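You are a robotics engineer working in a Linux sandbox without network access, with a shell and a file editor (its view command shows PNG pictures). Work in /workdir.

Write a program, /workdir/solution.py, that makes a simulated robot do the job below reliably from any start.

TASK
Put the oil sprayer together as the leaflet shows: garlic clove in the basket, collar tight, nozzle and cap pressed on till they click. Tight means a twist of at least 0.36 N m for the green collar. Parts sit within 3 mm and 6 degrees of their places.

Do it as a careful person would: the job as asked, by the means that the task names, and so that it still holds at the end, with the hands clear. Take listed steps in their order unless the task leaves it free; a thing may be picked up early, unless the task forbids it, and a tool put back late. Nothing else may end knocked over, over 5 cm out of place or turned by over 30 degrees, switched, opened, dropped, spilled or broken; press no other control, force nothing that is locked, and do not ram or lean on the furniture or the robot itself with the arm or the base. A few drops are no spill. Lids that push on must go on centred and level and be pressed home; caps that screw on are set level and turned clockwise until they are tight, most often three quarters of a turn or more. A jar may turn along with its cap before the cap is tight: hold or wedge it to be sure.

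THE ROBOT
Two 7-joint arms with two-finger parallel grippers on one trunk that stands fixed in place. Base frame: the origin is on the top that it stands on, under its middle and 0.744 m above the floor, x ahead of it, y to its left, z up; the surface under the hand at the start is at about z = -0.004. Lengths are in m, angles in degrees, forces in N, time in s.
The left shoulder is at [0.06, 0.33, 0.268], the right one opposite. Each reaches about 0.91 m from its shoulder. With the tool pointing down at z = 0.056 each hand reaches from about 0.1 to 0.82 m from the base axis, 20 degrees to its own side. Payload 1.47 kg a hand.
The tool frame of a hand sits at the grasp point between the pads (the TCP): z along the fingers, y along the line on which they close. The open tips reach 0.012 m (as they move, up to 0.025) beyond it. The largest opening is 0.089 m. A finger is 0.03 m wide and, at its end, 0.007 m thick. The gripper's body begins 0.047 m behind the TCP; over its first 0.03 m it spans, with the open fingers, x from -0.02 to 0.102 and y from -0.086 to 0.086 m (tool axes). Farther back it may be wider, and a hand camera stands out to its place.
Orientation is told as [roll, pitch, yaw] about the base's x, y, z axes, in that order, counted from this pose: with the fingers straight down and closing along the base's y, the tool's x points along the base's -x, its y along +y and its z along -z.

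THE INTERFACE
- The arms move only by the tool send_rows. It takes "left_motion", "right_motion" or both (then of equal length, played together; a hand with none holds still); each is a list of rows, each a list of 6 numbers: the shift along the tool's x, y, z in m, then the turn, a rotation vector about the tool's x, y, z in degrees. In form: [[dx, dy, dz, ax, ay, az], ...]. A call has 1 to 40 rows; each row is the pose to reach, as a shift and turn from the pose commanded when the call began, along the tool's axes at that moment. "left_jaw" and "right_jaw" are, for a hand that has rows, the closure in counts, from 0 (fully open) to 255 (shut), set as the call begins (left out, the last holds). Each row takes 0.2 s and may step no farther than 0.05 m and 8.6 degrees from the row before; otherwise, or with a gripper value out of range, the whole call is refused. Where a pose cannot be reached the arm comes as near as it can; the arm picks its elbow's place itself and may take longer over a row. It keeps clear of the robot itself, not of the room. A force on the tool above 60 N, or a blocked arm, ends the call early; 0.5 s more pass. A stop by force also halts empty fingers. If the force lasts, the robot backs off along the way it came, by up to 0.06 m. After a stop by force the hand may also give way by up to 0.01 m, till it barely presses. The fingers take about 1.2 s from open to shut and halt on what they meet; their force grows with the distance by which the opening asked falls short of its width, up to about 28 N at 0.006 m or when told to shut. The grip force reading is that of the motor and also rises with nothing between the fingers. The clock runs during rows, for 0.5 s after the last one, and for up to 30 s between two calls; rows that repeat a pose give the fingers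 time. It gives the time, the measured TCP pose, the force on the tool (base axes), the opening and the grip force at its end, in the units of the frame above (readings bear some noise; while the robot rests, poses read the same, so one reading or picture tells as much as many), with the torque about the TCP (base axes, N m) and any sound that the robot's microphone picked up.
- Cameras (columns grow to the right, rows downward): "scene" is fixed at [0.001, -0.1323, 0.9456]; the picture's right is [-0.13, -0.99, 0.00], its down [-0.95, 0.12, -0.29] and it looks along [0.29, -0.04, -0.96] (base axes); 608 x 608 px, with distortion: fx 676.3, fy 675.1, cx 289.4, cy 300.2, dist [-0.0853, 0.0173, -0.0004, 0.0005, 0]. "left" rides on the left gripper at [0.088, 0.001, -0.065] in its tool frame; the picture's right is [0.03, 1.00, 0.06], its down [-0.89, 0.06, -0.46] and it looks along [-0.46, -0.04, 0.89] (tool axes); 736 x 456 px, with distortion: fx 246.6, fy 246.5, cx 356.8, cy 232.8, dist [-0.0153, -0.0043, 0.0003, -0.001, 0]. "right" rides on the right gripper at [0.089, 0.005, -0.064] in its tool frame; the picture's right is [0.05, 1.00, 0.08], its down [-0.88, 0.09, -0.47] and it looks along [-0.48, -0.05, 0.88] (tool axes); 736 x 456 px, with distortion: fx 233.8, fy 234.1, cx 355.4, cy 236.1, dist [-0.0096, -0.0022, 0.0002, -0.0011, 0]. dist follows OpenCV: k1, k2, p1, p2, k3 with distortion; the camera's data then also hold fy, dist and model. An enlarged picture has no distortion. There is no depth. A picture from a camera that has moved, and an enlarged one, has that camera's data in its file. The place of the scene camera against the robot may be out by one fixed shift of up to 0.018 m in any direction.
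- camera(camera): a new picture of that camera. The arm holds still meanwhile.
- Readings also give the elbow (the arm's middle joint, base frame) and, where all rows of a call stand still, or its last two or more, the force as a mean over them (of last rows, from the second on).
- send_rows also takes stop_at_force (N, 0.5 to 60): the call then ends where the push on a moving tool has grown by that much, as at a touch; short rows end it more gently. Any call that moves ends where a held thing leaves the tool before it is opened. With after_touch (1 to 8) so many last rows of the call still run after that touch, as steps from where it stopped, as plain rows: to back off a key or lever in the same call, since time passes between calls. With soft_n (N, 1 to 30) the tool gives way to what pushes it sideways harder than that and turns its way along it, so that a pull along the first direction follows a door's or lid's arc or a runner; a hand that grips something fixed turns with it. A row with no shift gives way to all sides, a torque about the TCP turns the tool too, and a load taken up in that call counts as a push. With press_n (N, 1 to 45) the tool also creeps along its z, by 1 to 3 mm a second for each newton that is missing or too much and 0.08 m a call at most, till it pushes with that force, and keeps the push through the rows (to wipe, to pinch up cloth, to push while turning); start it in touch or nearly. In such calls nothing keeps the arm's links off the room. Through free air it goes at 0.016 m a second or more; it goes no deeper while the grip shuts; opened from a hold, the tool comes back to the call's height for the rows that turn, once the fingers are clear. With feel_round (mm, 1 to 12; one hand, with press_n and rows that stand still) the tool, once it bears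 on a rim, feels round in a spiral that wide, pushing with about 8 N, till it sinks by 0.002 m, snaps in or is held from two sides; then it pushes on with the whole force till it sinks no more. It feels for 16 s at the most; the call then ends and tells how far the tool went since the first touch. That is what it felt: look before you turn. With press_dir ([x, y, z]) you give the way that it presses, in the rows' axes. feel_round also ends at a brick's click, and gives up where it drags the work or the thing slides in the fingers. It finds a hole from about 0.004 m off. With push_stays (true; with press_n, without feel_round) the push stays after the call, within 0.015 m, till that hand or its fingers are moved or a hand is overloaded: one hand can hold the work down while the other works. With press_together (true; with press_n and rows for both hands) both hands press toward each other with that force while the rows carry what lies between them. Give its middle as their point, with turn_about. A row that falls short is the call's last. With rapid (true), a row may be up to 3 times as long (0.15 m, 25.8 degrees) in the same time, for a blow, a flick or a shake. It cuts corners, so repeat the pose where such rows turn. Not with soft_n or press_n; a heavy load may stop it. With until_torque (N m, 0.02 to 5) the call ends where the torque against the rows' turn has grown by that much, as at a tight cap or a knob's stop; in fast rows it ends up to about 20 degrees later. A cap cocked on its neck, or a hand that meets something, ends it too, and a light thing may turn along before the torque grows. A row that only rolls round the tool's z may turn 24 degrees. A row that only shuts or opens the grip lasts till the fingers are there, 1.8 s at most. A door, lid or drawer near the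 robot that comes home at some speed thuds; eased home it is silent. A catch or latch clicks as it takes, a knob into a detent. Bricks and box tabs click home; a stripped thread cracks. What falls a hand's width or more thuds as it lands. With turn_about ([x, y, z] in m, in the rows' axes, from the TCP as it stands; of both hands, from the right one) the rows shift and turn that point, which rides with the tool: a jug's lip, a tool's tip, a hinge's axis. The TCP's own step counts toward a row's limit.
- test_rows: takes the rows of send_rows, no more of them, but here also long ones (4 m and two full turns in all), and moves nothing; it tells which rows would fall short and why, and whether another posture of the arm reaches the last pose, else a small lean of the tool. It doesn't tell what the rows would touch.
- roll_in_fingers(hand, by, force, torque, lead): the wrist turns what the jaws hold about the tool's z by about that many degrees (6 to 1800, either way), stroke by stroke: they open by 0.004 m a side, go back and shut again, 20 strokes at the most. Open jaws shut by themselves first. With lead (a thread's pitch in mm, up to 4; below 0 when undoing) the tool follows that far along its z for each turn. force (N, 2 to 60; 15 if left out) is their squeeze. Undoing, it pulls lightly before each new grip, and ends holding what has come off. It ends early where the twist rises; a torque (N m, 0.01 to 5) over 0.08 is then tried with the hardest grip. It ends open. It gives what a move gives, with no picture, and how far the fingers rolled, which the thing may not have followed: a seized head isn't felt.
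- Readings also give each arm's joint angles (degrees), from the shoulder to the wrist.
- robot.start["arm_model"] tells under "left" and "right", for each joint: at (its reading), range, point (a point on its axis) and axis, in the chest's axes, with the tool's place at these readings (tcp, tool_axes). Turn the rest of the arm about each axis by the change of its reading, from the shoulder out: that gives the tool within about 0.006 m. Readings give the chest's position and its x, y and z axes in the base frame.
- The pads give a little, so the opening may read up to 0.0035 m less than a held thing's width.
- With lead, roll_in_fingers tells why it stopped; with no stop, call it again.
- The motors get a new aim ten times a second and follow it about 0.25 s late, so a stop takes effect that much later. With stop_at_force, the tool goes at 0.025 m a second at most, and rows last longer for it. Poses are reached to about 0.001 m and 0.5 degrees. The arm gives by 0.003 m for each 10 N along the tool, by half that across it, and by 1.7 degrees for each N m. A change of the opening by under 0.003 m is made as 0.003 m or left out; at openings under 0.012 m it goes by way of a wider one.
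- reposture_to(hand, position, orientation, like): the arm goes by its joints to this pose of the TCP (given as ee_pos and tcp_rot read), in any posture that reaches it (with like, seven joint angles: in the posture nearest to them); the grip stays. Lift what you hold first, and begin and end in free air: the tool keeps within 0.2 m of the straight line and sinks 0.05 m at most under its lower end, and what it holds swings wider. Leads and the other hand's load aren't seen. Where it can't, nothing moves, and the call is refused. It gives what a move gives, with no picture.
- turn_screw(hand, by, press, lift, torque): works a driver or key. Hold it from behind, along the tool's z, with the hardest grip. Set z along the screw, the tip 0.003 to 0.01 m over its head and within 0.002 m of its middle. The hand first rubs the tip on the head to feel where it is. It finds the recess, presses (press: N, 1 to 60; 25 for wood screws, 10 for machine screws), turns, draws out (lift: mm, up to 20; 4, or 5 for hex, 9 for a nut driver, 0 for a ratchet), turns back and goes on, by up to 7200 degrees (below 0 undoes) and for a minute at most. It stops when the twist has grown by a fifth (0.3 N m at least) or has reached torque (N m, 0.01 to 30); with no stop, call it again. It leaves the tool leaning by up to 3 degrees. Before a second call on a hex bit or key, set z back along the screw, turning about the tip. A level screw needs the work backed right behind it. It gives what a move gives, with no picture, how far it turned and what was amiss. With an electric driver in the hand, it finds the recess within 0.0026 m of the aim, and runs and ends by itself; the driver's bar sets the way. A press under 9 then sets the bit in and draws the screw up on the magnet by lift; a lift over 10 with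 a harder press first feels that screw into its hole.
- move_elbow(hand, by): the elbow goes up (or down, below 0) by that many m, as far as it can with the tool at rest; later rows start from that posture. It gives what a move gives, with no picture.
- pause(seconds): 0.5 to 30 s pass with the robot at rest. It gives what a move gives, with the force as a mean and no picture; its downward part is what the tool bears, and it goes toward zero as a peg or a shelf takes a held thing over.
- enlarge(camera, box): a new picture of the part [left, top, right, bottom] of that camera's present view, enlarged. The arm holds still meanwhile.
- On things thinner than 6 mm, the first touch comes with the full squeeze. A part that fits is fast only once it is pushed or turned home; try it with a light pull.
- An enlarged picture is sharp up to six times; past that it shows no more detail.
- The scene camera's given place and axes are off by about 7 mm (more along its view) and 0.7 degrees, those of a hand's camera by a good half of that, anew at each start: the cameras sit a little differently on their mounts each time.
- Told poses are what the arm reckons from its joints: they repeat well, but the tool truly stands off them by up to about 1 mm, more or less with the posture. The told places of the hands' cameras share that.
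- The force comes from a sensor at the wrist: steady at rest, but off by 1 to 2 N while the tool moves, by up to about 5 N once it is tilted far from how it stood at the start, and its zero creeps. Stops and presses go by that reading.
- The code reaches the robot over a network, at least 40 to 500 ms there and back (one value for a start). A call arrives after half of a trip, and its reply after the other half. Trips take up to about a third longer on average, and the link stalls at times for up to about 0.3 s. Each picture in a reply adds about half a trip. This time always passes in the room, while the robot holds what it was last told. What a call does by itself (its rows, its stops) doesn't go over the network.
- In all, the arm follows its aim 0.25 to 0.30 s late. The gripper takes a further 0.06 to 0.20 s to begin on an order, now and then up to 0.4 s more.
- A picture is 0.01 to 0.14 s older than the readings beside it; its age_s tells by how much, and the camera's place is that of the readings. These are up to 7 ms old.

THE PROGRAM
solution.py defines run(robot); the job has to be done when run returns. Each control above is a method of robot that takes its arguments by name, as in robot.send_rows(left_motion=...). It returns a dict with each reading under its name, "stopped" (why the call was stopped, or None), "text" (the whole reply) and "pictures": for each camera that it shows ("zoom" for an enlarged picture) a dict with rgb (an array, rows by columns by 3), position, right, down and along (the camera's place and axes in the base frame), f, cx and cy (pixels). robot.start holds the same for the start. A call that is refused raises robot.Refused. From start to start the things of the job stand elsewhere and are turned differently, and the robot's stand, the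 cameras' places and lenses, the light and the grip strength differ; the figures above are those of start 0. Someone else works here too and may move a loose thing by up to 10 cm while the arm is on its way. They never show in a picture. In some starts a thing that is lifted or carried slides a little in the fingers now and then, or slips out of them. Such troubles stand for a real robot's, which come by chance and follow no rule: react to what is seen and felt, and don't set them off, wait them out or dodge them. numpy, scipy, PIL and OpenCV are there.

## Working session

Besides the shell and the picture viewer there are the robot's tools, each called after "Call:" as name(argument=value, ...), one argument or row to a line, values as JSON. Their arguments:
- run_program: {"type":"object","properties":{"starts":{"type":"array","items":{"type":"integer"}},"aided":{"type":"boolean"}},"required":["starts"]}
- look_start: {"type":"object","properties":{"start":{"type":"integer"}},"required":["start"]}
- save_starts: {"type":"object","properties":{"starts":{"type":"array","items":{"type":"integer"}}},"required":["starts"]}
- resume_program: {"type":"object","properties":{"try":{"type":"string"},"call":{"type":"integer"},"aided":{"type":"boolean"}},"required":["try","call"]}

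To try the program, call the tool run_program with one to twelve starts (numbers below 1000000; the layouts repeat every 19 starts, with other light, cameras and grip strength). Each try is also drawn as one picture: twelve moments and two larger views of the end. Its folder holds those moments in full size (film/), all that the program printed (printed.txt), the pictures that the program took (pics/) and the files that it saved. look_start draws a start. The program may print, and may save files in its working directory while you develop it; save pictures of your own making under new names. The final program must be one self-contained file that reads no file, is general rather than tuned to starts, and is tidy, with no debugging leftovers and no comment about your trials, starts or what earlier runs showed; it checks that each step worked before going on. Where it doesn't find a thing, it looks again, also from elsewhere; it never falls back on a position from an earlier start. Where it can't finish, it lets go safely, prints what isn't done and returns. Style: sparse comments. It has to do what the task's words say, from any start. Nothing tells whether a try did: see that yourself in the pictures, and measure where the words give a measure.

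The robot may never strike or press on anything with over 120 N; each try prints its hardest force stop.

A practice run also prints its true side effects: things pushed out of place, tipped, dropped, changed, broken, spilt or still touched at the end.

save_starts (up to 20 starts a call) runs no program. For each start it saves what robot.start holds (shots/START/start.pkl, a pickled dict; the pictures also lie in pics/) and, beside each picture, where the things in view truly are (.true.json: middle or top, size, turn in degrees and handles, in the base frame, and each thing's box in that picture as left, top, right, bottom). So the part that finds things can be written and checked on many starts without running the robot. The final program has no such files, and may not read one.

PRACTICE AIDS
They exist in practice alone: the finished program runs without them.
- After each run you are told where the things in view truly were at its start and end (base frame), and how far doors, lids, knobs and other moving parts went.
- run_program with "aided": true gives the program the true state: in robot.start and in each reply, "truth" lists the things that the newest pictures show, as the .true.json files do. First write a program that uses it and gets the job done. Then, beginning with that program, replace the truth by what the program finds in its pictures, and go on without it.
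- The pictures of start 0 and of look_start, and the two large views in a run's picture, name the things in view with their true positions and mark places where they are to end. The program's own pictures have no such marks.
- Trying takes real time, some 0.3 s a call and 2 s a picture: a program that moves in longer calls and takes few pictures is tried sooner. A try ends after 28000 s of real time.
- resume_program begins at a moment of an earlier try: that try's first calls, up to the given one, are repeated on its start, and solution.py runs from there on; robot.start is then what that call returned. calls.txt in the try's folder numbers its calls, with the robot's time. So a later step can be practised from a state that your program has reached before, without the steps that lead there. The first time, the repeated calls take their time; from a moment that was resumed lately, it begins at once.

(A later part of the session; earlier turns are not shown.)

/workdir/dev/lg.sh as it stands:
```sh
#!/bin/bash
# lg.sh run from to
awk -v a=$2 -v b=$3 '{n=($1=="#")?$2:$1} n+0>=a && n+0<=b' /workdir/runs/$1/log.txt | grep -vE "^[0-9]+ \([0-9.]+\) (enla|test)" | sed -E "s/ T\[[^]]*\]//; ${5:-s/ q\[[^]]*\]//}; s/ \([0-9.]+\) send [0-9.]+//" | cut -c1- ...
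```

```bash
cd /workdir; for d in runs/031_*; do echo "== $d"; awk '$1>85' $d/notes.txt | grep -E "SURVEY|grip|TROUBLE|END|Error|examine" | sed -E 's/ err\[[^]]*\]//g; s/ k[01]\.[0-9]+//g; s/ [0-9]+s / /; s/table.*missing//; s/ \[[-0-9. ]+\] h/ h/; s/examine /x /; s/tilt //g' | tr '\n' '|' | cut -c1-1500; echo; done
```

```text
== runs/031_start51
93 SURVEY  [] seal 19.3 (20) pump 73.0 (73) nozzle 89.7 (90)|99 x seal 19.6 (20) 0.5822|102 grip 0.0004545 h-85 p-30 g54 s20|111 TROUBLE the part slipped out of the fingers|141 SURVEY  [] pump 73.5 (73) nozzle 90.1 (90)|149 x seal 0.1 (0) 0.6472|156 x pump 73.2 (73) 0.4757|159 grip 0.00673 h-108 p-15 g52 s73|181 x pump 0.1 (0) 0.4453|183 grip 0.025 h-60 p0 g27 s0 D|186 TROUBLE the pump is no longer where it was|215 SURVEY  [] pump 73.0 (73) nozzle 89.8 (90)|221 x pump 73.4 (73) 0.4738|224 grip 0.008664 h171 p-30 g52 s73|245 x pump 0.1 (0) 0.4639|247 grip 0.025 h-60 p0 g27 s0 D|267 x nozzle 90.2 (90) 0.3546|270 grip 0.01371 h-52 p-31 g35 s0|291 x nozzle 90.2 (90) 0.5428|294 grip 0.01558 h-127 p0 g28 s0|317 x nozzle 90.3 (90) 0.5386|319 grip 0.02153 h43 p-20 g28 s90|362 x nozzle 0.3 (0) 0.5752|364 grip 0.01489 h-50 p0 g28 s0 D|380 END bottle t0 basket t0 seal t0 pump t0 collar t0 nozzle t0 cap t0|

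== runs/031_start52
95 SURVEY  [] seal 179.7 (180) nozzle 89.8 (90)|101 x bottle 0.1 (0) 0.6177|109 x seal 179.7 (180) 0.5482|112 grip 0.003209 h-51 p0 g53 s0|118 TROUBLE the part slipped out of the fingers|148 SURVEY  [] seal 179.7 (180) nozzle 90.8 (90)|156 x seal 179.7 (180) 0.562|159 grip 0.01308 h-32 p0 g53 s0|165 TROUBLE the part slipped out of the fingers|195 SURVEY  [] seal 179.6 (180) nozzle 89.7 (90)|203 x seal 179.7 (180) 0.5757|205 grip 0.01565 h-23 p0 g53 s0|227 x seal 179.8 (180) 0.5789|229 grip 0.025 h-60 p-25 g53 s96|236 TROUBLE the part slipped out of the fingers|240 END bottle t0 basket t0 seal t180 pump t0 collar t0 nozzle t90 cap t0|

== runs/031_start54
92 SURVEY  [] basket 87.9 (0) seal 179.8 (178) collar 90.2 (90)|98 x basket 87.6 (0) 0.4289|100 grip 0.009546 h48 p-17 g46 s0|125 x basket 87.6 (0) 0.3529|128 grip 0.025 h-100 p-35 g45 s88|148 x basket 0.0 (0) 0.5589|150 grip 0.025 h-10 p0 g53 s0 D|170 x seal 179.9 (178) 0.6094|173 grip 0.008815 h-60 p-30 g54 s96|179 TROUBLE the part slipped out of the fingers|209 SURVEY  [] seal 0.0 (180) collar 90.0 (90)|217 x seal 179.9 (180) 0.6095|220 grip 0.01268 h-60 p-35 g54 s96|226 TROUBLE the part slipped out of the fingers|256 SURVEY  [] seal 0.0 (180) collar 90.3 (90)|262 x seal 179.8 (180) 0.6088|265 grip 0.01289 h-60 p-35 g54 s96|271 TROUBLE the part slipped out of the fingers|275 END bottle t0 basket t0 seal t180 pump t0 collar t90 nozzle t0 cap t0|

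== runs/031_start56
95 SURVEY  [] bottle 88.8 (90) nozzle 89.9 (90)|101 x bottle 88.6 (90) 0.5085|103 grip 0.025 h-30 p0 g70 s0|123 x bottle 104.9 (90) 0.05906|123 TROUBLE the bottle was not found|152 SURVEY  [] bottle 88.6 (90) nozzle 88.6 (90)|160 x bottle 88.6 (90) 0.482|163 grip 0.004475 h-110 p-31 g70 s0|185 x bottle 88.8 (90) 0.4252|187 grip 0.01425 h50 p-30 g70 s89|208 x bottle 0.2 (0) 0.4258|210 grip 0.025 h-50 p0 g54 s0 D|235 x seal 0.1 (0) 0.6297|242 x nozzle 90.8 (90) 0.4474|245 grip 0.01444 h-91 p0 g29 s0|269 x nozzle 89.6 (90) 0.4126|272 grip 0.025 h-152 p-20 g28 s90|289 TROUBLE the right hand met something on its way|327 SURVEY  [] nozzle 179.6 (180)|334 x nozzle 180.0 (180) 0.6749|336 grip 0.025 h-60 p-35 g28 s90|366 x nozzle 90.1 (90) 0.468|369 grip 0.025 h-59 p-20 g28 s90|396 x nozzle 0.1 (0) 0.6104|398 grip 0.025 h60 p0 g28 s0 D|415 END bottle t0 basket t0 seal t0 pump t0 collar t0 nozzle t0 cap t0|

== runs/031_start57
93 SURVEY  []|99 x basket 0.0 (0) 0.6254|106 x seal 0.2 (0) 0.6319|114 x cap 179.7 (180) 0.4181|121 x cap 179.7 (180) 0.4181|124 grip 0.025 h-60 p-35 g54 s90|148 x cap 90.0 (90) 0.5194|151 grip 0.025 h-130 p-35 g54 s90|172 x cap 0.7 (0) 0.3854|174 grip 0.025 h-50 p0 g54 s0 D|193 END bottle t0 basket t0 seal t0 pump t0 collar t0 nozzle t0 cap t0|

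== runs/031_start59
94 SURVEY  [] pump 73.3 (73)|100 x seal 0.5 (0) 0.5569|107 x pump 73.1 (73) 0.4638|109 grip 0.007458 h126 p-10 g49 s73|130 x pump 0.1 (0) 0.506|132 grip 0.025 h-10 p0 g26 s0 D|154 x collar 0.1 (0) 0.5286|158 END bottle t0 basket t0 seal t0 pump t0 collar t0 nozzle t0 cap t0|

== runs/031_start61
92 SURVEY  [] seal 179.5 (180) collar 179.8 (180)|98 x bottle 0.1 (0) 0.5699|106 x seal 179.8 (180) 0.569|109 grip 0.001967 h-140 p-25 g53 s96|113 TROUBLE the fingers met something beside the seal|142 SURVEY  [] seal 179.3 (180) collar 179.7 (180)|150 x seal 179.8 (180) 0.5758|153 grip 0.007483 h-160 p-30 g53 s96|176 x seal 0.2 (0) 0.6845|178 grip 0.025 h-30 p0 g54 s0 D|198 x collar 179.7 (180) 0.5106|201 grip 0.0138 h-100 p-35 g65 s90|222 x collar 90.3 (90) 0.5264|225 grip 0.025 h-129 p-35 g65 s90|246 x collar 0.3 (0) 0.4999|248 grip 0.025 h-60 p0 g65 s0 D|251 TROUBLE the collar is no longer where it was|280 SURVEY  []|286 x collar 0.3 (0) 0.4781|290 END bottle t0 basket t0 seal t0 pump t0 collar t0 nozzle t0 cap t0|

== runs/031_start62
92 SURVEY  [] seal 179.8 (0) collar 179.7 (78)|98 x basket 0.1 (0) 0.6013|105 x seal 179.9 (0) 0.5366|107 grip -0.0027 h103 p0 g54 s0|111 TROUBLE the fingers met something beside the seal|140 SURVEY  [] seal 179.8 (0) collar 179.8 (78)|149 x seal 180.0 (0) 0.5315|152 grip 0.001667 h-14 p0 g54 s0|158 TROUBLE the part slipped out of the fingers|188 SURVEY  [] seal 179.9 (0) collar 179.7 (78)|194 x seal 179.7 (0) 0.5336|197 grip 0.001252 h-16 p0 g54 s0|201 TROUBLE the fingers met something beside the seal|204 END bottle t0 basket t0 seal t0 pump t0 collar t78 nozzle t0 cap t0|

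== runs/031_start63
92 SURVEY  [] basket 87.8 (88) seal 179.9 (180)|98 x basket 87.8 (88) 0.4557|101 grip -0.0112 h-100 p-35 g45 s88|105 TROUBLE the fingers met something beside the basket|134 SURVEY  [] basket 87.6 (88) seal 0.0 (180)|142 x basket 87.7 (88) 0.4732|145 grip 0.0008296 h-80 p17 g59 s0|149 TROUBLE the fingers met something beside the basket|178 SURVEY  [] basket 87.6 (88) seal 179.9 (180)|184 x basket 87.8 (88) 0.479|186 grip 0.00104 h80 p-17 g45 s0|190 TROUBLE the fingers met something beside the basket|194 END bottle t0 basket t88 seal t180 pump t0 collar t0 nozzle t0 cap t180|
```

```bash
cd /workdir && dev/lg.sh 031_start52 114 118 130; dev/lg.sh 031_start52 232 236 130;  dev/lg.sh 031_start54 176 179 130; dev/lg.sh 031_start61 156 168 130 | grep -v "^#"; dev/lg.sh 031_start56 277 292 190 's/x//';  dev/lg.sh 031_start51 182 187 130; dev/lg.sh 031_start61 248 251 130; grep SURVEY runs/031_start{52,54,61}/notes.txt | cut -c1-90 | awk 'NR%4==0'
```

```text
114 r [327.3 -374.4 49.4] [0.0 -0.1 129.2] F[0.3 -0.3 0.0] g53.6   seal 327 -373 3 y-77.0 t180
# 115 confirm seal k1.010 tilt 179.7 (180) err[0.6 0.3 -0.9] 0.5872
116 r [328.4 -373.9 22.1] [-0.1 0.0 129.2] F[0.1 -0.4 0.1] g53.6   seal 327 -373 3 y-77.0 t180
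117 r [328.2 -373.8 25.1] [0.0 -0.1 129.2] F[-1.3 -0.2 5.5] g40.5   seal 327 -373 3 y-77.0 t180
# 117 carry 0.025 [280.5 -540.6 30.1] h-51 p-0 g53 s0
118 r [328.5 -372.9 51.6] [-0.1 0.1 129.2] F[0.6 -0.1 -0.1] g17.7 row 3: the held thing left the tool  seal 329 -372 3 y-72.0 t180
# 118 TROUBLE the part slipped out of the fingers
# 232 confirm seal k1.005 tilt 179.8 (180) err[0.7 -0.3 -0.8] 0.6304
233 r [280.0 -540.3 25.7] [-0.1 -25.1 119.9] F[0.1 -0.7 -0.9] g53.2   seal 280 -540 3 y-77.0 t180
234 r [280.1 -540.5 26.3] [-0.1 -25.0 120.3] F[-0.5 -0.2 1.2] g40.5   seal 280 -540 3 y-77.0 t179
# 234 carry 0.025 [259.4 -572.0 19.2] h30 p71 g53 s0
235 r [279.8 -539.6 46.3] [-0.1 -25.0 120.3] F[0.3 -0.3 -0.6] g39.9   seal 280 -539 21 y-77.0 t177
236 r [278.6 -543.0 46.4] [0.1 -16.6 128.1] F[0.6 -0.6 -0.6] g0.0 row 2: the held thing left the tool  seal 270 -550 3 y-59.0 t180
# 236 TROUBLE the part slipped out of the fingers
# 176 confirm seal k1.010 tilt 179.9 (178) err[0.7 0.8 -0.6] 0.6049
177 r [382.3 -289.2 28.0] [-0.2 -30.1 120.1] F[-0.1 -0.3 -0.5] g53.6   seal 380 -287 5 y-95.0 t178
178 r [382.4 -289.5 29.2] [-0.2 -30.1 120.1] F[-2.1 0.3 4.4] g40.4   seal 381 -287 5 y-95.0 t180
# 178 carry 0.025 [220.9 -536.1 23.4] h40 p66 g52 s0
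179 r [382.4 -288.9 73.2] [-0.1 -29.7 120.0] F[-0.3 0.3 -0.4] g11.6 row 3: the held thing left the tool  seal 383 -286 5 y-86.0 t1
# 179 TROUBLE the part slipped out of the fingers
157 r [373.2 -434.4 28.0] [-0.4 -29.9 20.2] F[0.2 0.0 -0.5] g54.0   seal 374 -434 5 y-74.0 t180
158 r [372.8 -434.4 28.6] [-0.1 -29.8 20.3] F[-0.8 1.1 3.4] g41.1   seal 374 -433 5 y-75.0 t179
159 r [373.4 -434.6 63.2] [-0.1 -29.8 20.3] F[0.2 0.0 -0.6] g41.1   seal 374 -434 40 y-75.0 t179
160 r [307.5 -477.7 63.3] [-0.7 66.3 69.4] F[0.4 0.4 -0.4] g40.8   seal 298 -500 63 y-20.0 t84
161 r [308.4 -477.6 45.2] [-0.7 66.2 69.3] F[0.3 -0.2 -0.1] g40.8   seal 299 -500 45 y-20.0 t84
163 r [308.8 -477.9 35.5] [-0.7 66.2 69.3] F[0.3 0.0 0.0] g40.8   seal 299 -501 35 y-20.0 t84
164 r [308.8 -477.9 35.6] [-0.7 66.2 69.3] F[0.2 0.0 0.0] g40.8   seal 299 -500 35 y-20.0 t84
165 r [309.4 -477.2 35.5] [-0.7 66.2 69.3] F[0.3 -0.1 -0.2] g40.8   seal 300 -500 35 y-20.0 t84
166 r [309.1 -477.1 23.5] [-0.6 66.3 69.3] F[-0.3 0.1 1.1] g40.8 row 4: touch  seal 299 -500 23 y-20.0 t84
167 r [308.9 -476.9 23.7] [-0.5 66.4 69.4] F[-1.0 0.6 1.2] g43.2   seal 299 -497 20 y-18.0 t80
168 r [308.9 -476.9 23.7] [-0.4 66.4 69.5] F[0.3 0.2 -0.2] g53.1   seal 306 -478 5 y-5.0 t0
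277 r [172.5 -564.7 27.9] [-0.2 -19.7 26.6] F[-0.3 -0.5 0.5] g15.7 q[-106 -10 34 166 47 36 39]   nozzle 181 -561 6 y117.0 t90
# 277 carry 0.01598 [200.6 -669.0 20.3] h157 p70 g28 s0
278 r [172.0 -565.2 108.5] [-0.2 -19.7 26.6] F[-0.3 -0.3 0.1] g15.7 q[-108 -31 31 163 41 59 46]   nozzle 180 -561 87 y117.0 t90
279 r [201.1 -669.2 106.3] [0.5 69.9 -23.1] F[-0.9 -0.5 -0.2] g15.7 q[-176 -83 103 96 20 107 112]   nozzle 181 -661 97 y53.0 t1
280 r [200.5 -668.9 41.3] [0.4 69.8 -23.1] F[-0.8 -0.4 -0.8] g15.7 q[-176 -97 101 93 33 108 109]   nozzle 181 -660 32 y53.0 t1
# 281 held nozzle k0.993 tilt 0.5 (1) err[0.6 0.7 -0.3] 0.565 moved[-0.5 0.3 0.1]
282 r [200.8 -667.8 31.3] [0.4 69.8 -23.1] F[-0.6 -0.7 -0.7] g15.7 q[-175 -99 101 92 35 109 109]   nozzle 181 -659 22 y53.0 t1
283 r [200.7 -669.0 31.4] [0.4 69.8 -23.1] F[-0.5 -0.6 -0.8] g15.7 q[-176 -99 101 92 35 109 109]   nozzle 181 -660 22 y53.0 t1
284 r [199.5 -668.3 31.3] [0.4 69.8 -23.1] F[-0.7 -0.8 -0.6] g15.7 q[-175 -99 101 92 35 109 109]   nozzle 180 -660 22 y53.0 t1
285 r [200.7 -669.0 32.3] [0.4 69.8 -23.1] F[-0.6 -0.6 -0.5] g15.7 q[-176 -99 101 92 35 109 109]   nozzle 181 -660 23 y53.0 t1
286 r [200.3 -669.2 21.4] [0.1 69.6 -23.3] F[-0.2 -0.3 0.9] g15.7 q[-175 -102 100 91 38 110 108] row 4: touch  nozzle 180 -661 12 y53.0 t1
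# 286 carry 0.01742 [168.1 -578.5 20.3] h57 p70 g28 s0
287 r [200.7 -669.5 311.9] [0.5 69.8 -23.1] F[-0.4 -0.8 -0.7] g15.7 q[-175 -76 83 90 6 118 93]   nozzle 181 -661 302 y53.0 t1
288 r [186.7 -629.2 311.0] [0.1 69.5 92.9] F[0.2 -0.9 0.1] g15.7 q[-66 -78 6 181 -62 21 74]  {'right hand out of reach, approached as far as the arm can': "row 16 (row 16: the arm would meet
289 r [186.4 -629.4 311.4] [0.0 69.5 92.8] F[-0.4 -0.8 0.3] g15.7 q[-66 -78 6 181 -62 21 74] row 1: the arm was blocked (arm near the robot's body)  nozzle 188 -651 302 y169.0 t1
# 289 TROUBLE the right hand met something on its way
# 289 carry 0.025 [159.9 -588.8 20.3] h23 p70 g28 s0
290 r [186.3 -629.6 316.8] [-0.1 69.5 92.7] F[-0.4 -1.0 0.1] g15.7 q[-65 -78 5 180 -61 22 73]  {'right hand out of reach, approached as far as the arm can': "row 1 (row 1: the arm would meet
291 r [186.3 -629.5 316.5] [0.0 69.5 92.8] F[-0.4 -0.7 0.1] g15.7 q[-65 -78 5 180 -61 22 73]  {'right hand out of reach, approached as far as the arm can': "row 1 (row 1: the arm would meet 
292 r [186.3 -629.5 316.6] [0.0 69.5 92.8] F[-0.4 -0.7 0.2] g15.7 q[-65 -78 5 180 -61 22 73]  {'right hand out of reach, approached as far as the arm can': "row 1 (row 1: the arm would meet 
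182 r [239.1 -619.7 230.1] [-0.3 -0.1 120.1] F[0.2 0.4 0.1] g26.8   pump 239 -620 28 y151.0 t0
# 183 grip 0.025 [238.9 -620.0 62.5] h-60 p0 g27 s0 D
# 184 confirm pump k1.020 tilt 0.1 (0) err[0.3 0.3 0.6] 0.485
185 r [238.7 -620.2 109.4] [0.2 -0.1 120.1] F[0.3 0.2 0.1] g26.8   pump 326 -634 10 y123.0 t73
# 186 confirm pump k1.021 tilt 0.1 (73) err[-60.3 -50.4 18.6] 0.02465
# 186 TROUBLE the pump is no longer where it was
187 r [238.2 -619.8 300.3] [0.2 0.0 120.1] F[0.2 0.4 0.2] g26.8   pump 326 -634 10 y123.0 t73
# 248 grip 0.025 [200.7 -560.6 29.7] h-60 p0 g65 s0 D
# 249 confirm collar k1.015 tilt 0.3 (0) err[0.4 1.1 -0.1] 0.5017
250 r [200.5 -560.7 72.3] [0.0 0.1 119.9] F[-0.4 -0.1 0.2] g64.5   collar 240 -652 16 y-96.0 t0
# 251 confirm collar k1.015 tilt 0.3 (0) err[-108.0 9.3 -0.1] -0.08082
# 251 TROUBLE the collar is no longer where it was
runs/031_start52/notes.txt:195 1188s SURVEY table -0.0026 k 1.006 true -0.0030 1.017 missi
runs/031_start54/notes.txt:256 1480s SURVEY table -0.0013 k 1.018 true -0.0010 1.017 missi
runs/031_start61/notes.txt:280 1478s SURVEY table -0.0003 k 1.010 true 0.0000 1.017 missin
```

```bash
cd /workdir && ls && wc -l src/*.py dev/*.py && ls runs | tail -5
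```

```text
dev
pics
runs
shots
solution.py
src
start0
   321 src/a_motion.py
   165 src/b_view.py
   228 src/c_part.py
   231 src/d_scene.py
   218 src/e_plan.py
   517 src/f_job.py
   276 dev/a_motion_old.py
   164 dev/aided1.py
    10 dev/build.py
    59 dev/data.py
     6 dev/ed.py
    27 dev/layouts.py
    22 dev/leftreach.py
   149 dev/lib0.py
    14 dev/mont.py
    18 dev/ortho.py
    26 dev/plot.py
     7 dev/res.py
    12 dev/starts.py
    11 dev/t1.py
    24 dev/tri.py
    79 dev/wrap.py
    22 dev/x_drop.py
     6 dev/x_head.py
    31 dev/x_resume.py
  2643 total
031_start57
031_start59
031_start61
031_start62
031_start63
```

```bash
cd /workdir && cat src/f_job.py
```

```text
from e_plan import *

# Poses of the hand (x, y, heading, pitch) from which the table is searched.
SURVEY = [(0.30, -0.62, -90, 0), (0.35, -0.46, -90, 25), (0.28, -0.36, -90, 0), (0.40, -0.46, 0, 0),
          (0.30, -0.56, 90, 25), (0.37, -0.33, 90, 0), (0.28, -0.30, 90, 25), (0.33, -0.02, 90, 0),
          (0.27, 0.08, 90, 25), (0.38, 0.10, 0, 0), (0.24, -0.16, 0, 0), (0.39, -0.14, 0, 0), (0.35, -0.10, -90, 25)]
SURVEY_SHIFTS = [(0, 0, 0.30), (-0.02, 0.035, 0.29), (0.0, -0.04, 0.33)]
# Sideways corrections in mm, ahead and to the left of the camera's side, for a part that does not go in.
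NUDGES = [(0, 0), (0, 0), (1.3, 0), (-1.3, 0), (0, 1.3), (0, -1.3), (2.4, 0), (-2.4, 0)]
LEFT_PARK = np.array([0.33, 0.42, 0.36])
TOUCH = 4
CLICK_FORCE = 52
TWIST = 0.46
LEAST_TWIST = 0.38
TRIES = 6


class Job:
    def __init__(self, robot):
        self.link = Link(robot)
        self.right, self.left = Arm(self.link, "right"), Arm(self.link, "left")
        self.eye, self.scene = Eye(self.right), Scene()
        self.shifts = cycle(SURVEY_SHIFTS)
        self.held = None  # the part in the right hand, in the tool's frame
        self.hold = None  # the left hand's hold on the bottle
        self.offered = None  # the part that was last let go over the bottle
        self.failed_grips = []

    def survey(self):
        arm, views, shift = self.right, [], np.array(next(self.shifts))
        arm.straighten()
        for x, y, heading, pitch in SURVEY:
            arm.glide(shift + [x, y, 0], heading, pitch, FULL_GAP)
            views.append(self.eye.overview())
        self.eye.mount, features = calibrate(views)
        self.scene.survey(views, features)

    def confirm(self, name, views, rise=0.0005, growth=0.003):
        """Checks in the pictures that the part is still in its place, and notes that place more exactly."""
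        scene = self.scene
        part = scene.parts[name]
        play = freedoms([0.003, 0.003, rise], [0, 0, 20], growth)
        seen, score = scene.locate([part], grid(0.012, 0.001), views, play, scene.others(name), part.middle)
        self.note("confirm", seen, score)
        if score < (0.2 if name == "clove" else 0.3):
            raise Failed(f"the {name} is no longer where it was")
        scene.update(seen)
        return seen

    def look_round(self, part):
        """Close pictures of the part from several sides."""
        arm, cloud, views = self.right, self.scene.cloud(), []
        for side in bearing(part.middle - arm.base) + np.array([-110, 0, 110]):
            options = [Option(-0.1 * np.linalg.norm(off), np.r_[part.middle[:2], TRAVEL_Z] + 0.05 * toward(side) + off,
                              side, 0, FULL_GAP) for off in grid(0.15, 0.03)]
            options = [option for option in options if arm.radius(option.position) > 0.2]
            for _, best in islice(ranked(arm, options, cloud), 1):
                arm.travel(best.position, side, 0, 0.03)
                views.append(self.eye.look(part.middle, 0.09 + 1.2 * part.height))
        return views

    def examine(self, name):
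        """Makes sure where and how a part lies that has been disturbed."""
        scene, best = self.scene, (0, None)
        for guess in scene.guesses[name][:3]:
            best = max(best, scene.any_pose(guess, self.look_round(guess)), key=first)
            self.note("examine", best[1], best[0])
            if best[0] > 0.42:
                break
        if best[0] < 0.28:
            raise Failed(f"the {name} was not found")
        del scene.guesses[name]
        scene.update(best[1])

    def note(self, *args):
        pass

    def load(self):
        return self.held.moved(self.right.position, self.right.axes, np.zeros(3))

    def take(self, part):
        self.held = part.moved(-self.right.position, self.right.axes.T, self.right.position)

    def hand_at(self, sole, axes):
        """Where the hand must be for the held part to stand on that point."""
        return sole - self.held.moved(0, axes, np.zeros(3)).sole

    def look_at_load(self):
        """Sees how the part sits in the fingers, and gives the tool axes that would hold it upright."""
        part, axes = self.load(), self.right.axes
        if part.name != "clove":
            view = self.eye.look(part.foot + 0.7 * part.height * part.axis, max(0.07, 0.9 * part.height))
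            seen, score = self.scene.locate_held(part, view)
            self.note("held", seen, score, part)
            if score > 0.25:
                part = seen
                self.take(part)
            if part.tilt < 25 and np.radians(part.tilt) * max(part.height, 2 * part.radius) > 0.0012:
                axes = Rotation.align_vectors([UP], [part.axis])[0].as_matrix() @ axes
        return axes

    def approach(self, part):
        """Chooses a grip and brings the open hand high above it."""
        arm, scene = self.right, self.scene
        options = [grip._replace(merit=grip.merit - 0.015 * sum(alike(grip, failed) for failed in self.failed_grips))
                   for grip in grips(part, scene.table)]
        for clearance, grip in islice(ranked(arm, options, scene.cloud(scene.group(part.name))), 8):
            above = np.r_[grip.position[:2], max(TRAVEL_Z, grip.position[2] + 0.1)]
            arm.travel(above, grip.heading, grip.pitch, grip.gap)
            if arm.reaches((grip.position, attitude(grip.heading, grip.pitch))):
                self.note("grip", clearance, grip)
                return grip
        raise Failed(f"the {part.name} is out of reach")

    def pick(self, name):
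        arm, scene = self.right, self.scene
        part = scene.parts[name]
        grip = self.approach(part)

        def aim():
            seen = scene.parts[name]
            yaw = wrap(bearing(seen.axis) - bearing(part.axis)) * (abs(part.axis[2]) < 0.9)
            position = seen.middle + turn("z", yaw) @ (grip.position - part.middle)
            return np.r_[position[:2], grip.position[2]], attitude(grip.heading + yaw, grip.pitch)

        views = [self.eye.look(part.middle, 0.22)]
        self.confirm(name, views)
        position, axes = aim()
        above = np.r_[position[:2], part.highest + 0.02 + hand_depth(axes, grip.gap)]
        self.failed_grips.append(grip)
        arm.go(above, axes, stop_at_force=8)
        point = scene.parts[name].middle + 0.2 * (part.highest - part.lowest) * UP
        views.append(self.eye.look(point, max(0.07, (0.9 if standing(part) else 1.2) * part.height)))
        seen = self.confirm(name, views if name == "clove" else views[1:], growth=0.003 if name == "clove" else 0.01)
        position, axes = aim()
        if np.linalg.norm(arm.row(np.r_[position[:2], arm.position[2]], axes) / np.repeat([0.002, 4], 3)) > 1:
            arm.go(np.r_[position[:2], above[2]], axes)
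        if name in FALLEN:
            scene.guesses[name] = [seen]
        arm.move(position, axes, stop_at_force=TOUCH)
        if arm.position[2] > position[2] + 0.003:
            raise Failed(f"the fingers met something beside the {name}")
        arm.jaws(0)
        if arm.gap < 0.005 or ((grip.direct or grip.swing) and abs(arm.gap + 0.0005 + OPENING - grip.gap) > 0.004):
            raise Failed(f"the fingers missed the {name}")
        arm.held_gap, across = arm.gap, arm.axes[:, 1]
        self.take(seen.moved(across * (across @ (arm.position - seen.middle))))
        self.offered = None
        return self.failed_grips.pop()

    def carry(self, soles, lift, swing=0):
        """Takes the held part to lift above the handiest of the points, no higher than it must, and tells which."""
        arm, scene = self.right, self.scene
        heading0, pitch = angles_of(arm.axes) + np.array([0, swing])
        cloud = scene.cloud(scene.group(self.held.name))
        beside, options = cloud if len(soles) > 1 else scene.cloud(scene.stack + [self.held.name]), []
        for (rank, sole), by in product(enumerate(soles), range(-180, 180, 10)):
            hanging = self.held.moved(0, attitude(heading0 + by, pitch), np.zeros(3))
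            position, merit = sole - hanging.sole + 0.004 * UP, -0.0003 * rank - 0.00002 * abs(by)
            if len(soles) > 1:
                merit += handiness(arm, hanging.moved(position), cloud)
            options.append(Option(merit, position, heading0 + by, pitch, arm.gap + OPENING))
        clearance, goal = next(ranked(arm, options, beside), (0, None))
        if goal is None:
            raise Failed(f"the {self.held.name} cannot be brought to its place")
        self.note("carry", clearance, goal)
        tree, skin = cKDTree(cloud), self.held.skin(0.006)
        lowest = goal.position[2] + lift - 0.004

        def clear(at, axes):
            points = at + skin @ axes.T
            return min(tree.query(points)[0].min(), hand_clearance(cloud, at, axes, arm.gap),
                       points[:, 2].min() - scene.table, at[2] - hand_depth(axes, arm.gap) - scene.table) > 0.014

        height = max(lowest, arm.position[2] + 0.02)
        while height < 0.32 and not all(clear(*pose) for pose in arm.way(
                np.r_[arm.position[:2], height], np.r_[goal.position[:2], height], goal.heading, pitch)):
            height += 0.015
        arm.rise(height)
        arm.glide(np.r_[goal.position[:2], height], goal.heading, pitch)
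        if height > lowest + 0.002:
            arm.go(np.r_[goal.position[:2], lowest], stop_at_force=8)
        return min(soles, key=lambda sole: np.linalg.norm(sole - self.load().sole))

    def lower(self, sole, axes, above):
        """Lines the held part up above the point and lowers it until it touches; tells how high it stopped."""
        arm = self.right
        arm.go(self.hand_at(sole + above * UP, axes), axes, step=0.015)
        for _ in range(3):
            miss = (sole - self.load().sole) * [1, 1, 0]
            if np.linalg.norm(miss) > 0.0005:
                arm.shift(0.6 * miss)
        arm.tare()
        arm.shift((sole[2] - 0.003 - self.load().sole[2]) * UP, step=0.005, stop_at_force=TOUCH)
        return self.load().sole[2] - sole[2]

    def release(self):
        arm, part, width = self.right, self.load(), self.right.gap
        self.held = None
        arm.jaws(width + 0.002)
        arm.jaws(width + OPENING)
        arm.rise(max(arm.position[2] + 0.05, part.highest + 0.02 + hand_depth(arm.axes, arm.gap)))
        return part

    def set_down(self, spots=(), swing=0):
        """Stands the held part on the table, elsewhere if it meets something at the spots."""
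        scene, name = self.scene, self.held.name
        for allowed in (0.003, 0.006, 1):
            if not len(spots):
                spots = side_spots(scene, self.right, self.load())
            sole = self.carry([np.r_[spot, scene.table] for spot in spots], 0.025, swing)
            if self.lower(sole, self.look_at_load(), 0.015) < allowed + 0.005 * (self.load().tilt > 25):
                break
            scene.felt = np.vstack([scene.felt, sole + grid(self.held.radius, 0.01) + 0.004 * UP])
            spots, swing = (), 0
        part = self.release()
        scene.update(part)
        if name in FALLEN:
            scene.guesses[name] = [part]

    def clicked(self):
        return "snap" in str(self.link.heard)

    def bear(self, start, rise):
        """Moves up or down under load, keeping over the start; the arm bends outward as it pushes."""
        arm = self.right
        aside = 0.5 * (start - arm.position) + 0.00015 * arm.force + 0.22 * rise * toward(bearing(start - arm.base))
        return arm.shift(np.r_[aside[:2], rise])

    def push(self, force, must_yield=False):
        """Pushes down till the click or up to the force, eases off, and tells whether the part gave way."""
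        arm, start, stuck = self.right, self.right.position, False
        for _ in range(16):
            sunk = start[2] - arm.position[2]
            stuck = must_yield and arm.force[2] > 11 and sunk < 0.0007
            if stuck or self.clicked() or arm.force[2] > force - 2 or sunk > 0.0085:
                break
            if self.bear(start, -min(0.0045, 0.0006 * (force - arm.force[2]))):
                break
        self.note("push", arm.force, arm.position - start)
        for _ in range(10):
            if -2 < arm.force[2] < (1.5 if self.held and not self.clicked() else 5):
                break
            self.bear(start, 0.00055 * arm.force[2])
        return not stuck

    def insert(self):
        """Sets the held part onto the bottle."""
        arm, scene, name = self.right, self.scene, self.held.name
        onto = STEPS[name].onto
        self.carry([seat(scene, name)], entry(scene) - seat(scene, name)[2] + 0.025)
        self.offered, over, axes = name, arm.position, arm.axes
        ahead = turn("z", angles_of(axes)[0])
        self.link.heard.clear()
        for nudge in NUDGES:
            arm.rise(over[2])
            arm.go(over - 0.03 * ahead[:, 0], step=0.015)
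            self.confirm(onto, [self.eye.look(scene.parts[onto].top - 0.015 * UP, 0.1)], rise=0.001)
            sole = seat(scene, name) + ahead[:, :2] @ nudge * 0.001
            high = self.lower(sole, self.look_at_load(), entry(scene) - sole[2] + 0.006)
            if not self.sits(high):
                arm.shift(-(high + 0.003) * UP, step=0.005, stop_at_force=TOUCH)
                high = self.load().sole[2] - sole[2]
            self.note("lowered", self.load(), high, nudge)
            if self.sits(high) and (name != "nozzle" or self.push(CLICK_FORCE, high > 0.007)):
                return self.release()
        raise Failed(f"the {name} does not go in")

    def sits(self, high):
        """Whether the held part is far enough in to be let go; the fingertips may reach the rim before it."""
        arm, name = self.right, self.held.name
        tips = arm.position[2] - hand_depth(arm.axes, arm.gap) - entry(self.scene)
        return high < 0.001 * STEPS[name].slack or (name in ("basket", "clove", "seal") and tips < 0.003)

    def inspect(self, name):
        """Looks whether the part is on the bottle, and notes how it sits there."""
        if name == "clove":
            return self.clove_inside()
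        arm, scene = self.right, self.scene
        part = Part(name, scene.scale, seat(scene, name))
        if np.linalg.norm(arm.position - part.top) > 0.09:
            self.hover(part.top + 0.06 * UP, FULL_GAP / 2)
        view = self.eye.look(part.top - 0.015 * UP, 0.1)
        poses = [part.moved(rise * UP) for rise in (0, -0.002, 0.002, 0.004, 0.006, 0.009)]
        poses += [Part(name, scene.scale, part.foot + 0.004 * UP, leaning(10, side)) for side in range(0, 360, 60)
                  if name != "basket"]
        others = [scene.parts[below] for below in scene.stack if below != name]
        play = freedoms([0.002, 0.002, 0.003], [3, 3, 0])
        seen, score = scene.locate(poses, grid(0.005, 0.001), [view], play, others, part.top)
        self.note("inspect", seen, score, part)
        if score >= 0.3:
            scene.parts[name] = seen
            scene.guesses.pop(name, None)
        return score >= 0.3

    def hover(self, point, gap, offset=np.zeros(3)):
        """Brings the TCP, or what lies at the offset from it, to a point above the bottle."""
        arm, now = self.right, angles_of(self.right.axes)[0]
        options = [Option(-0.00003 * abs(by), point - attitude(now + by) @ offset, now + by, 0, gap)
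                   for by in range(-180, 180, 10)]
        cloud = self.scene.cloud(self.scene.stack + [self.offered])
        best = next(ranked(arm, options, cloud), (0, options[18]))[1]
        arm.travel(np.r_[best.position[:2], max(point[2], TRAVEL_Z)], best.heading, 0, gap)
        arm.go(best.position, stop_at_force=8)

    def press(self, name):
        """Presses on the part's top with the fingertips."""
        arm, part = self.right, self.scene.parts[name]
        gap = 0.026 if name in ("basket", "seal", "collar") else 0
        self.hover(part.top + (tip_reach(gap) + 0.014) * UP, gap)
        arm.tare()
        arm.shift(-0.022 * UP, step=0.003, stop_at_force=TOUCH)
        self.push(CLICK_FORCE if name in CLICKING else 7)
        arm.go(arm.position + 0.02 * UP)
        arm.go(arm.position + 0.02 * UP, step=0.005, gap=0.05)

    def clove_inside(self):
        """Looks down the basket: its smooth floor shows sharp edges only where the clove lies."""
        basket = self.scene.parts["basket"]
        self.hover(basket.top + 0.07 * UP, FULL_GAP / 2, self.eye.place * [1, 1, 0])
        view = self.eye.look(basket.top, 0.07)
        basket = self.confirm("basket", [view])
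        floor = view.flatten(tone(view.rgb).mean(2), basket.foot + [-0.016, -0.016, 0.002], 0.0005, (65, 65))
        inside = np.hypot(*np.mgrid[-32:33, -32:33]) < 21
        sharpness = np.percentile(ndimage.gaussian_gradient_magnitude(floor, 1)[inside], 97)
        self.note("bore", float(sharpness), np.percentile(floor[inside], [3, 50, 97]))
        return sharpness > 0.16

    def find(self, name):
        if name in self.scene.guesses:
            self.examine(name)
        if name not in self.scene.parts:
            raise Failed(f"the {name} was not found")
        return self.scene.parts[name]

    def fetch(self, name):
        """Takes the part from above; one that has fallen over or lies awkwardly is put right first."""
        for _ in range(5):
            self.find(name)
            grip = self.pick(name)
            if grip.direct:
                return
            self.set_down(swing=grip.swing)
        raise Failed(f"the {name} does not stand up")

    def at_site(self):
        bottle, site = self.find("bottle"), self.scene.site
        return site is not None and bottle.tilt < 2.5 and np.linalg.norm(bottle.foot[:2] - site) < 0.012

    def place_bottle(self):
        for name in STEPS:
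            self.find(name)
        self.scene.site, movers = work_site(self.scene, self.right, self.left)
        self.note("site", self.scene.site, movers)
        for name in movers:
            self.fetch(name)
            self.set_down()
        if not self.at_site():
            self.fetch("bottle")
            self.set_down([self.scene.site])
        if not self.at_site():
            raise Failed("the bottle does not stand in its place")

    def put_on(self, name):
        self.fetch(name)
        self.insert()

    def install(self, name):
        scene = self.scene

        def attempt(action):
            action(name)
            if not self.inspect(name):
                raise Failed(f"the {name} is not on the bottle")

        if self.offered != name or not self.inspect(name):
            if name not in CLICKING and not self.at_site():
                self.place_bottle()
            attempt(self.put_on)
        if name == "clove":
            return scene.add(Part(name, scene.scale, scene.parts["basket"].foot + 0.002 * UP))
        for remedy in (self.press, self.press if name == "nozzle" else self.put_on, self.press):
            if not seated(scene, name) or (name in CLICKING and not self.clicked()):
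                attempt(self.press if self.clicked() else remedy)
        if not (seated(scene, name) or self.clicked()):
            raise Failed(f"the {name} does not sit in its place")
        seen = scene.parts[name]
        scene.add(Part(name, seen.scale, seen.top - seen.height * UP))

    def stand_back(self):
        self.right.travel(self.right.base + [0.26, -0.2, 0.3], -90)

    def hold_bottle(self):
        left, bottle = self.left, self.scene.parts["bottle"]
        hold = best_hold(left, bottle, self.scene.cloud(self.scene.stack))
        if hold.position is None:
            raise Failed("the left hand cannot reach the bottle")
        self.note("hold", hold)
        self.stand_back()
        ready, level = np.array([0.28, 0, 0.3]), attitude(-90, LEVEL)
        if abs(left.axes[2, 2]) > 0.5:
            left.go(np.array([0.33, 0.25, 0.36]))
        left.reposture(ready, level, left.chain.solve(ready, level, LEVEL_POSTURE, 6)[0])
        self.hold = hold
        left.go(np.r_[hold.position[:2], 0.22], attitude(hold.heading, LEVEL))
        left.go(hold.position, attitude(hold.heading, LEVEL), stop_at_force=8)
        left.jaws(0)
        if abs(left.gap - 2 * bottle.radius) > 0.005:
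            raise Failed("the left hand missed the bottle")

    def release_bottle(self):
        self.stand_back()
        self.left.jaws(FULL_GAP)
        self.left.rise(0.22)
        self.left.go(np.array([0.32, 0.08, 0.3]), attitude(-90, LEVEL))
        self.hold = None

    def twist(self, angle, rate, **options):
        """Sets the jaws, then rolls the tool clockwise by the angle; tells whether the torque stopped it."""
        count = int(np.ceil(abs(angle) / rate))
        stopped = self.right.send([[0, 0, 0, 0, 0, angle * i / count] for i in range(count + 1)], **options)
        if stopped and "torque" not in stopped:
            raise Failed("the hand met something while it turned the collar")
        return bool(stopped)

    def tighten(self):
        arm, scene = self.right, self.scene
        self.hold_bottle()
        collar = scene.parts["collar"]
        start = min(self.hold.heading + STROKE / 2, bearing(collar.foot - arm.base) + 140)
        end = max(self.hold.heading - STROKE / 2, bearing(collar.foot - arm.base) - 145)
        width, axes = grip_width(collar), attitude(start)
        reach = (0.006 + tip_reach(width)) * UP
        arm.travel(np.r_[collar.foot[:2], TRAVEL_Z], start, 0, width + OPENING)
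        arm.go(collar.foot + reach + 0.05 * UP)
        grip = self.confirm("collar", [self.eye.look(collar.top - 0.015 * UP, 0.1)], rise=0.002).foot + reach
        arm.go(grip, axes, stop_at_force=8)
        turned, tight = 0, False
        while not tight and turned < 2100:
            torque = TWIST if turned < 1650 else LEAST_TWIST
            arm.jaws(0)
            if abs(arm.gap - width) > 0.004:
                raise Failed("the fingers missed the collar")
            stopped = self.twist(start - end, 12, press_n=5, until_torque=torque)
            stroke = wrap(start - angles_of(arm.axes)[0])
            turned += stroke
            self.twist(-max(stroke, 1), 22, gap=width + OPENING)
            arm.go(grip - UP * min(0.007, LEAD * turned / 360), axes)
            if stopped:
                tight = self.twist(24, 1.5, gap=0, until_torque=torque)
                self.twist(-max(wrap(start - angles_of(arm.axes)[0]), 1), 22, gap=width + OPENING)
            self.note("stroke", turned, stopped, tight)
        arm.go(arm.position + 0.05 * UP)
        scene.tight = True
        tight = tight and self.inspect("collar") and seated(scene, "collar")
        self.release_bottle()
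        if not tight:
            raise Failed("the collar is not tight")

    def withdraw(self):
        """Puts down what is held and takes both hands clear."""
        arm = self.right
        if arm.held_gap:
            with suppress(Failed):
                self.set_down()
        if arm.held_gap:
            arm.shift((self.scene.table - self.load().lowest) * UP, step=0.005, stop_at_force=TOUCH)
        self.held = None
        if arm.shut:
            arm.jaws(arm.gap + OPENING)
        arm.rise(0.3)
        if self.hold:
            self.release_bottle()

    def persist(self, step, *args):
        """Does the step; after a mishap, clears the hands, looks at everything anew and tries again."""
        for attempt in range(TRIES):
            try:
                if attempt or self.scene.table is None:
                    self.withdraw()
                    self.park_left()
                    self.survey()
                return step(*args)
            except Failed as failure:
                print(f"Trouble: {failure}.")
        raise Failed("out of tries")

    def park_left(self):
        left = self.left
        if abs(left.axes[2, 2]) < 0.5:
            spot = np.array([0.33, 0.25, 0.36])
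            left.reposture(spot, DOWN, [50, -41, -21, 128, -14, 92, -147])
        if np.linalg.norm(left.position - LEFT_PARK) > 0.01:
            left.go(LEFT_PARK)

    def plan(self):
        for name in list(STEPS)[1:]:
            yield f"{name} fitted", self.install, name
            if name == "collar":
                yield "collar tight", self.tighten


def run(robot, job_class=Job):
    cv2.setNumThreads(1)
    job = job_class(robot)
    steps = list(job.plan())
    try:
        while steps:
            job.persist(*steps[0][1:])
            steps.pop(0)
    except Failed:
        print("Not done:", ", ".join(step[0] for step in steps))
    try:
        job.withdraw()
        job.stand_back()
    except Failed as failure:
        print(f"The hands are not clear: {failure}.")
```

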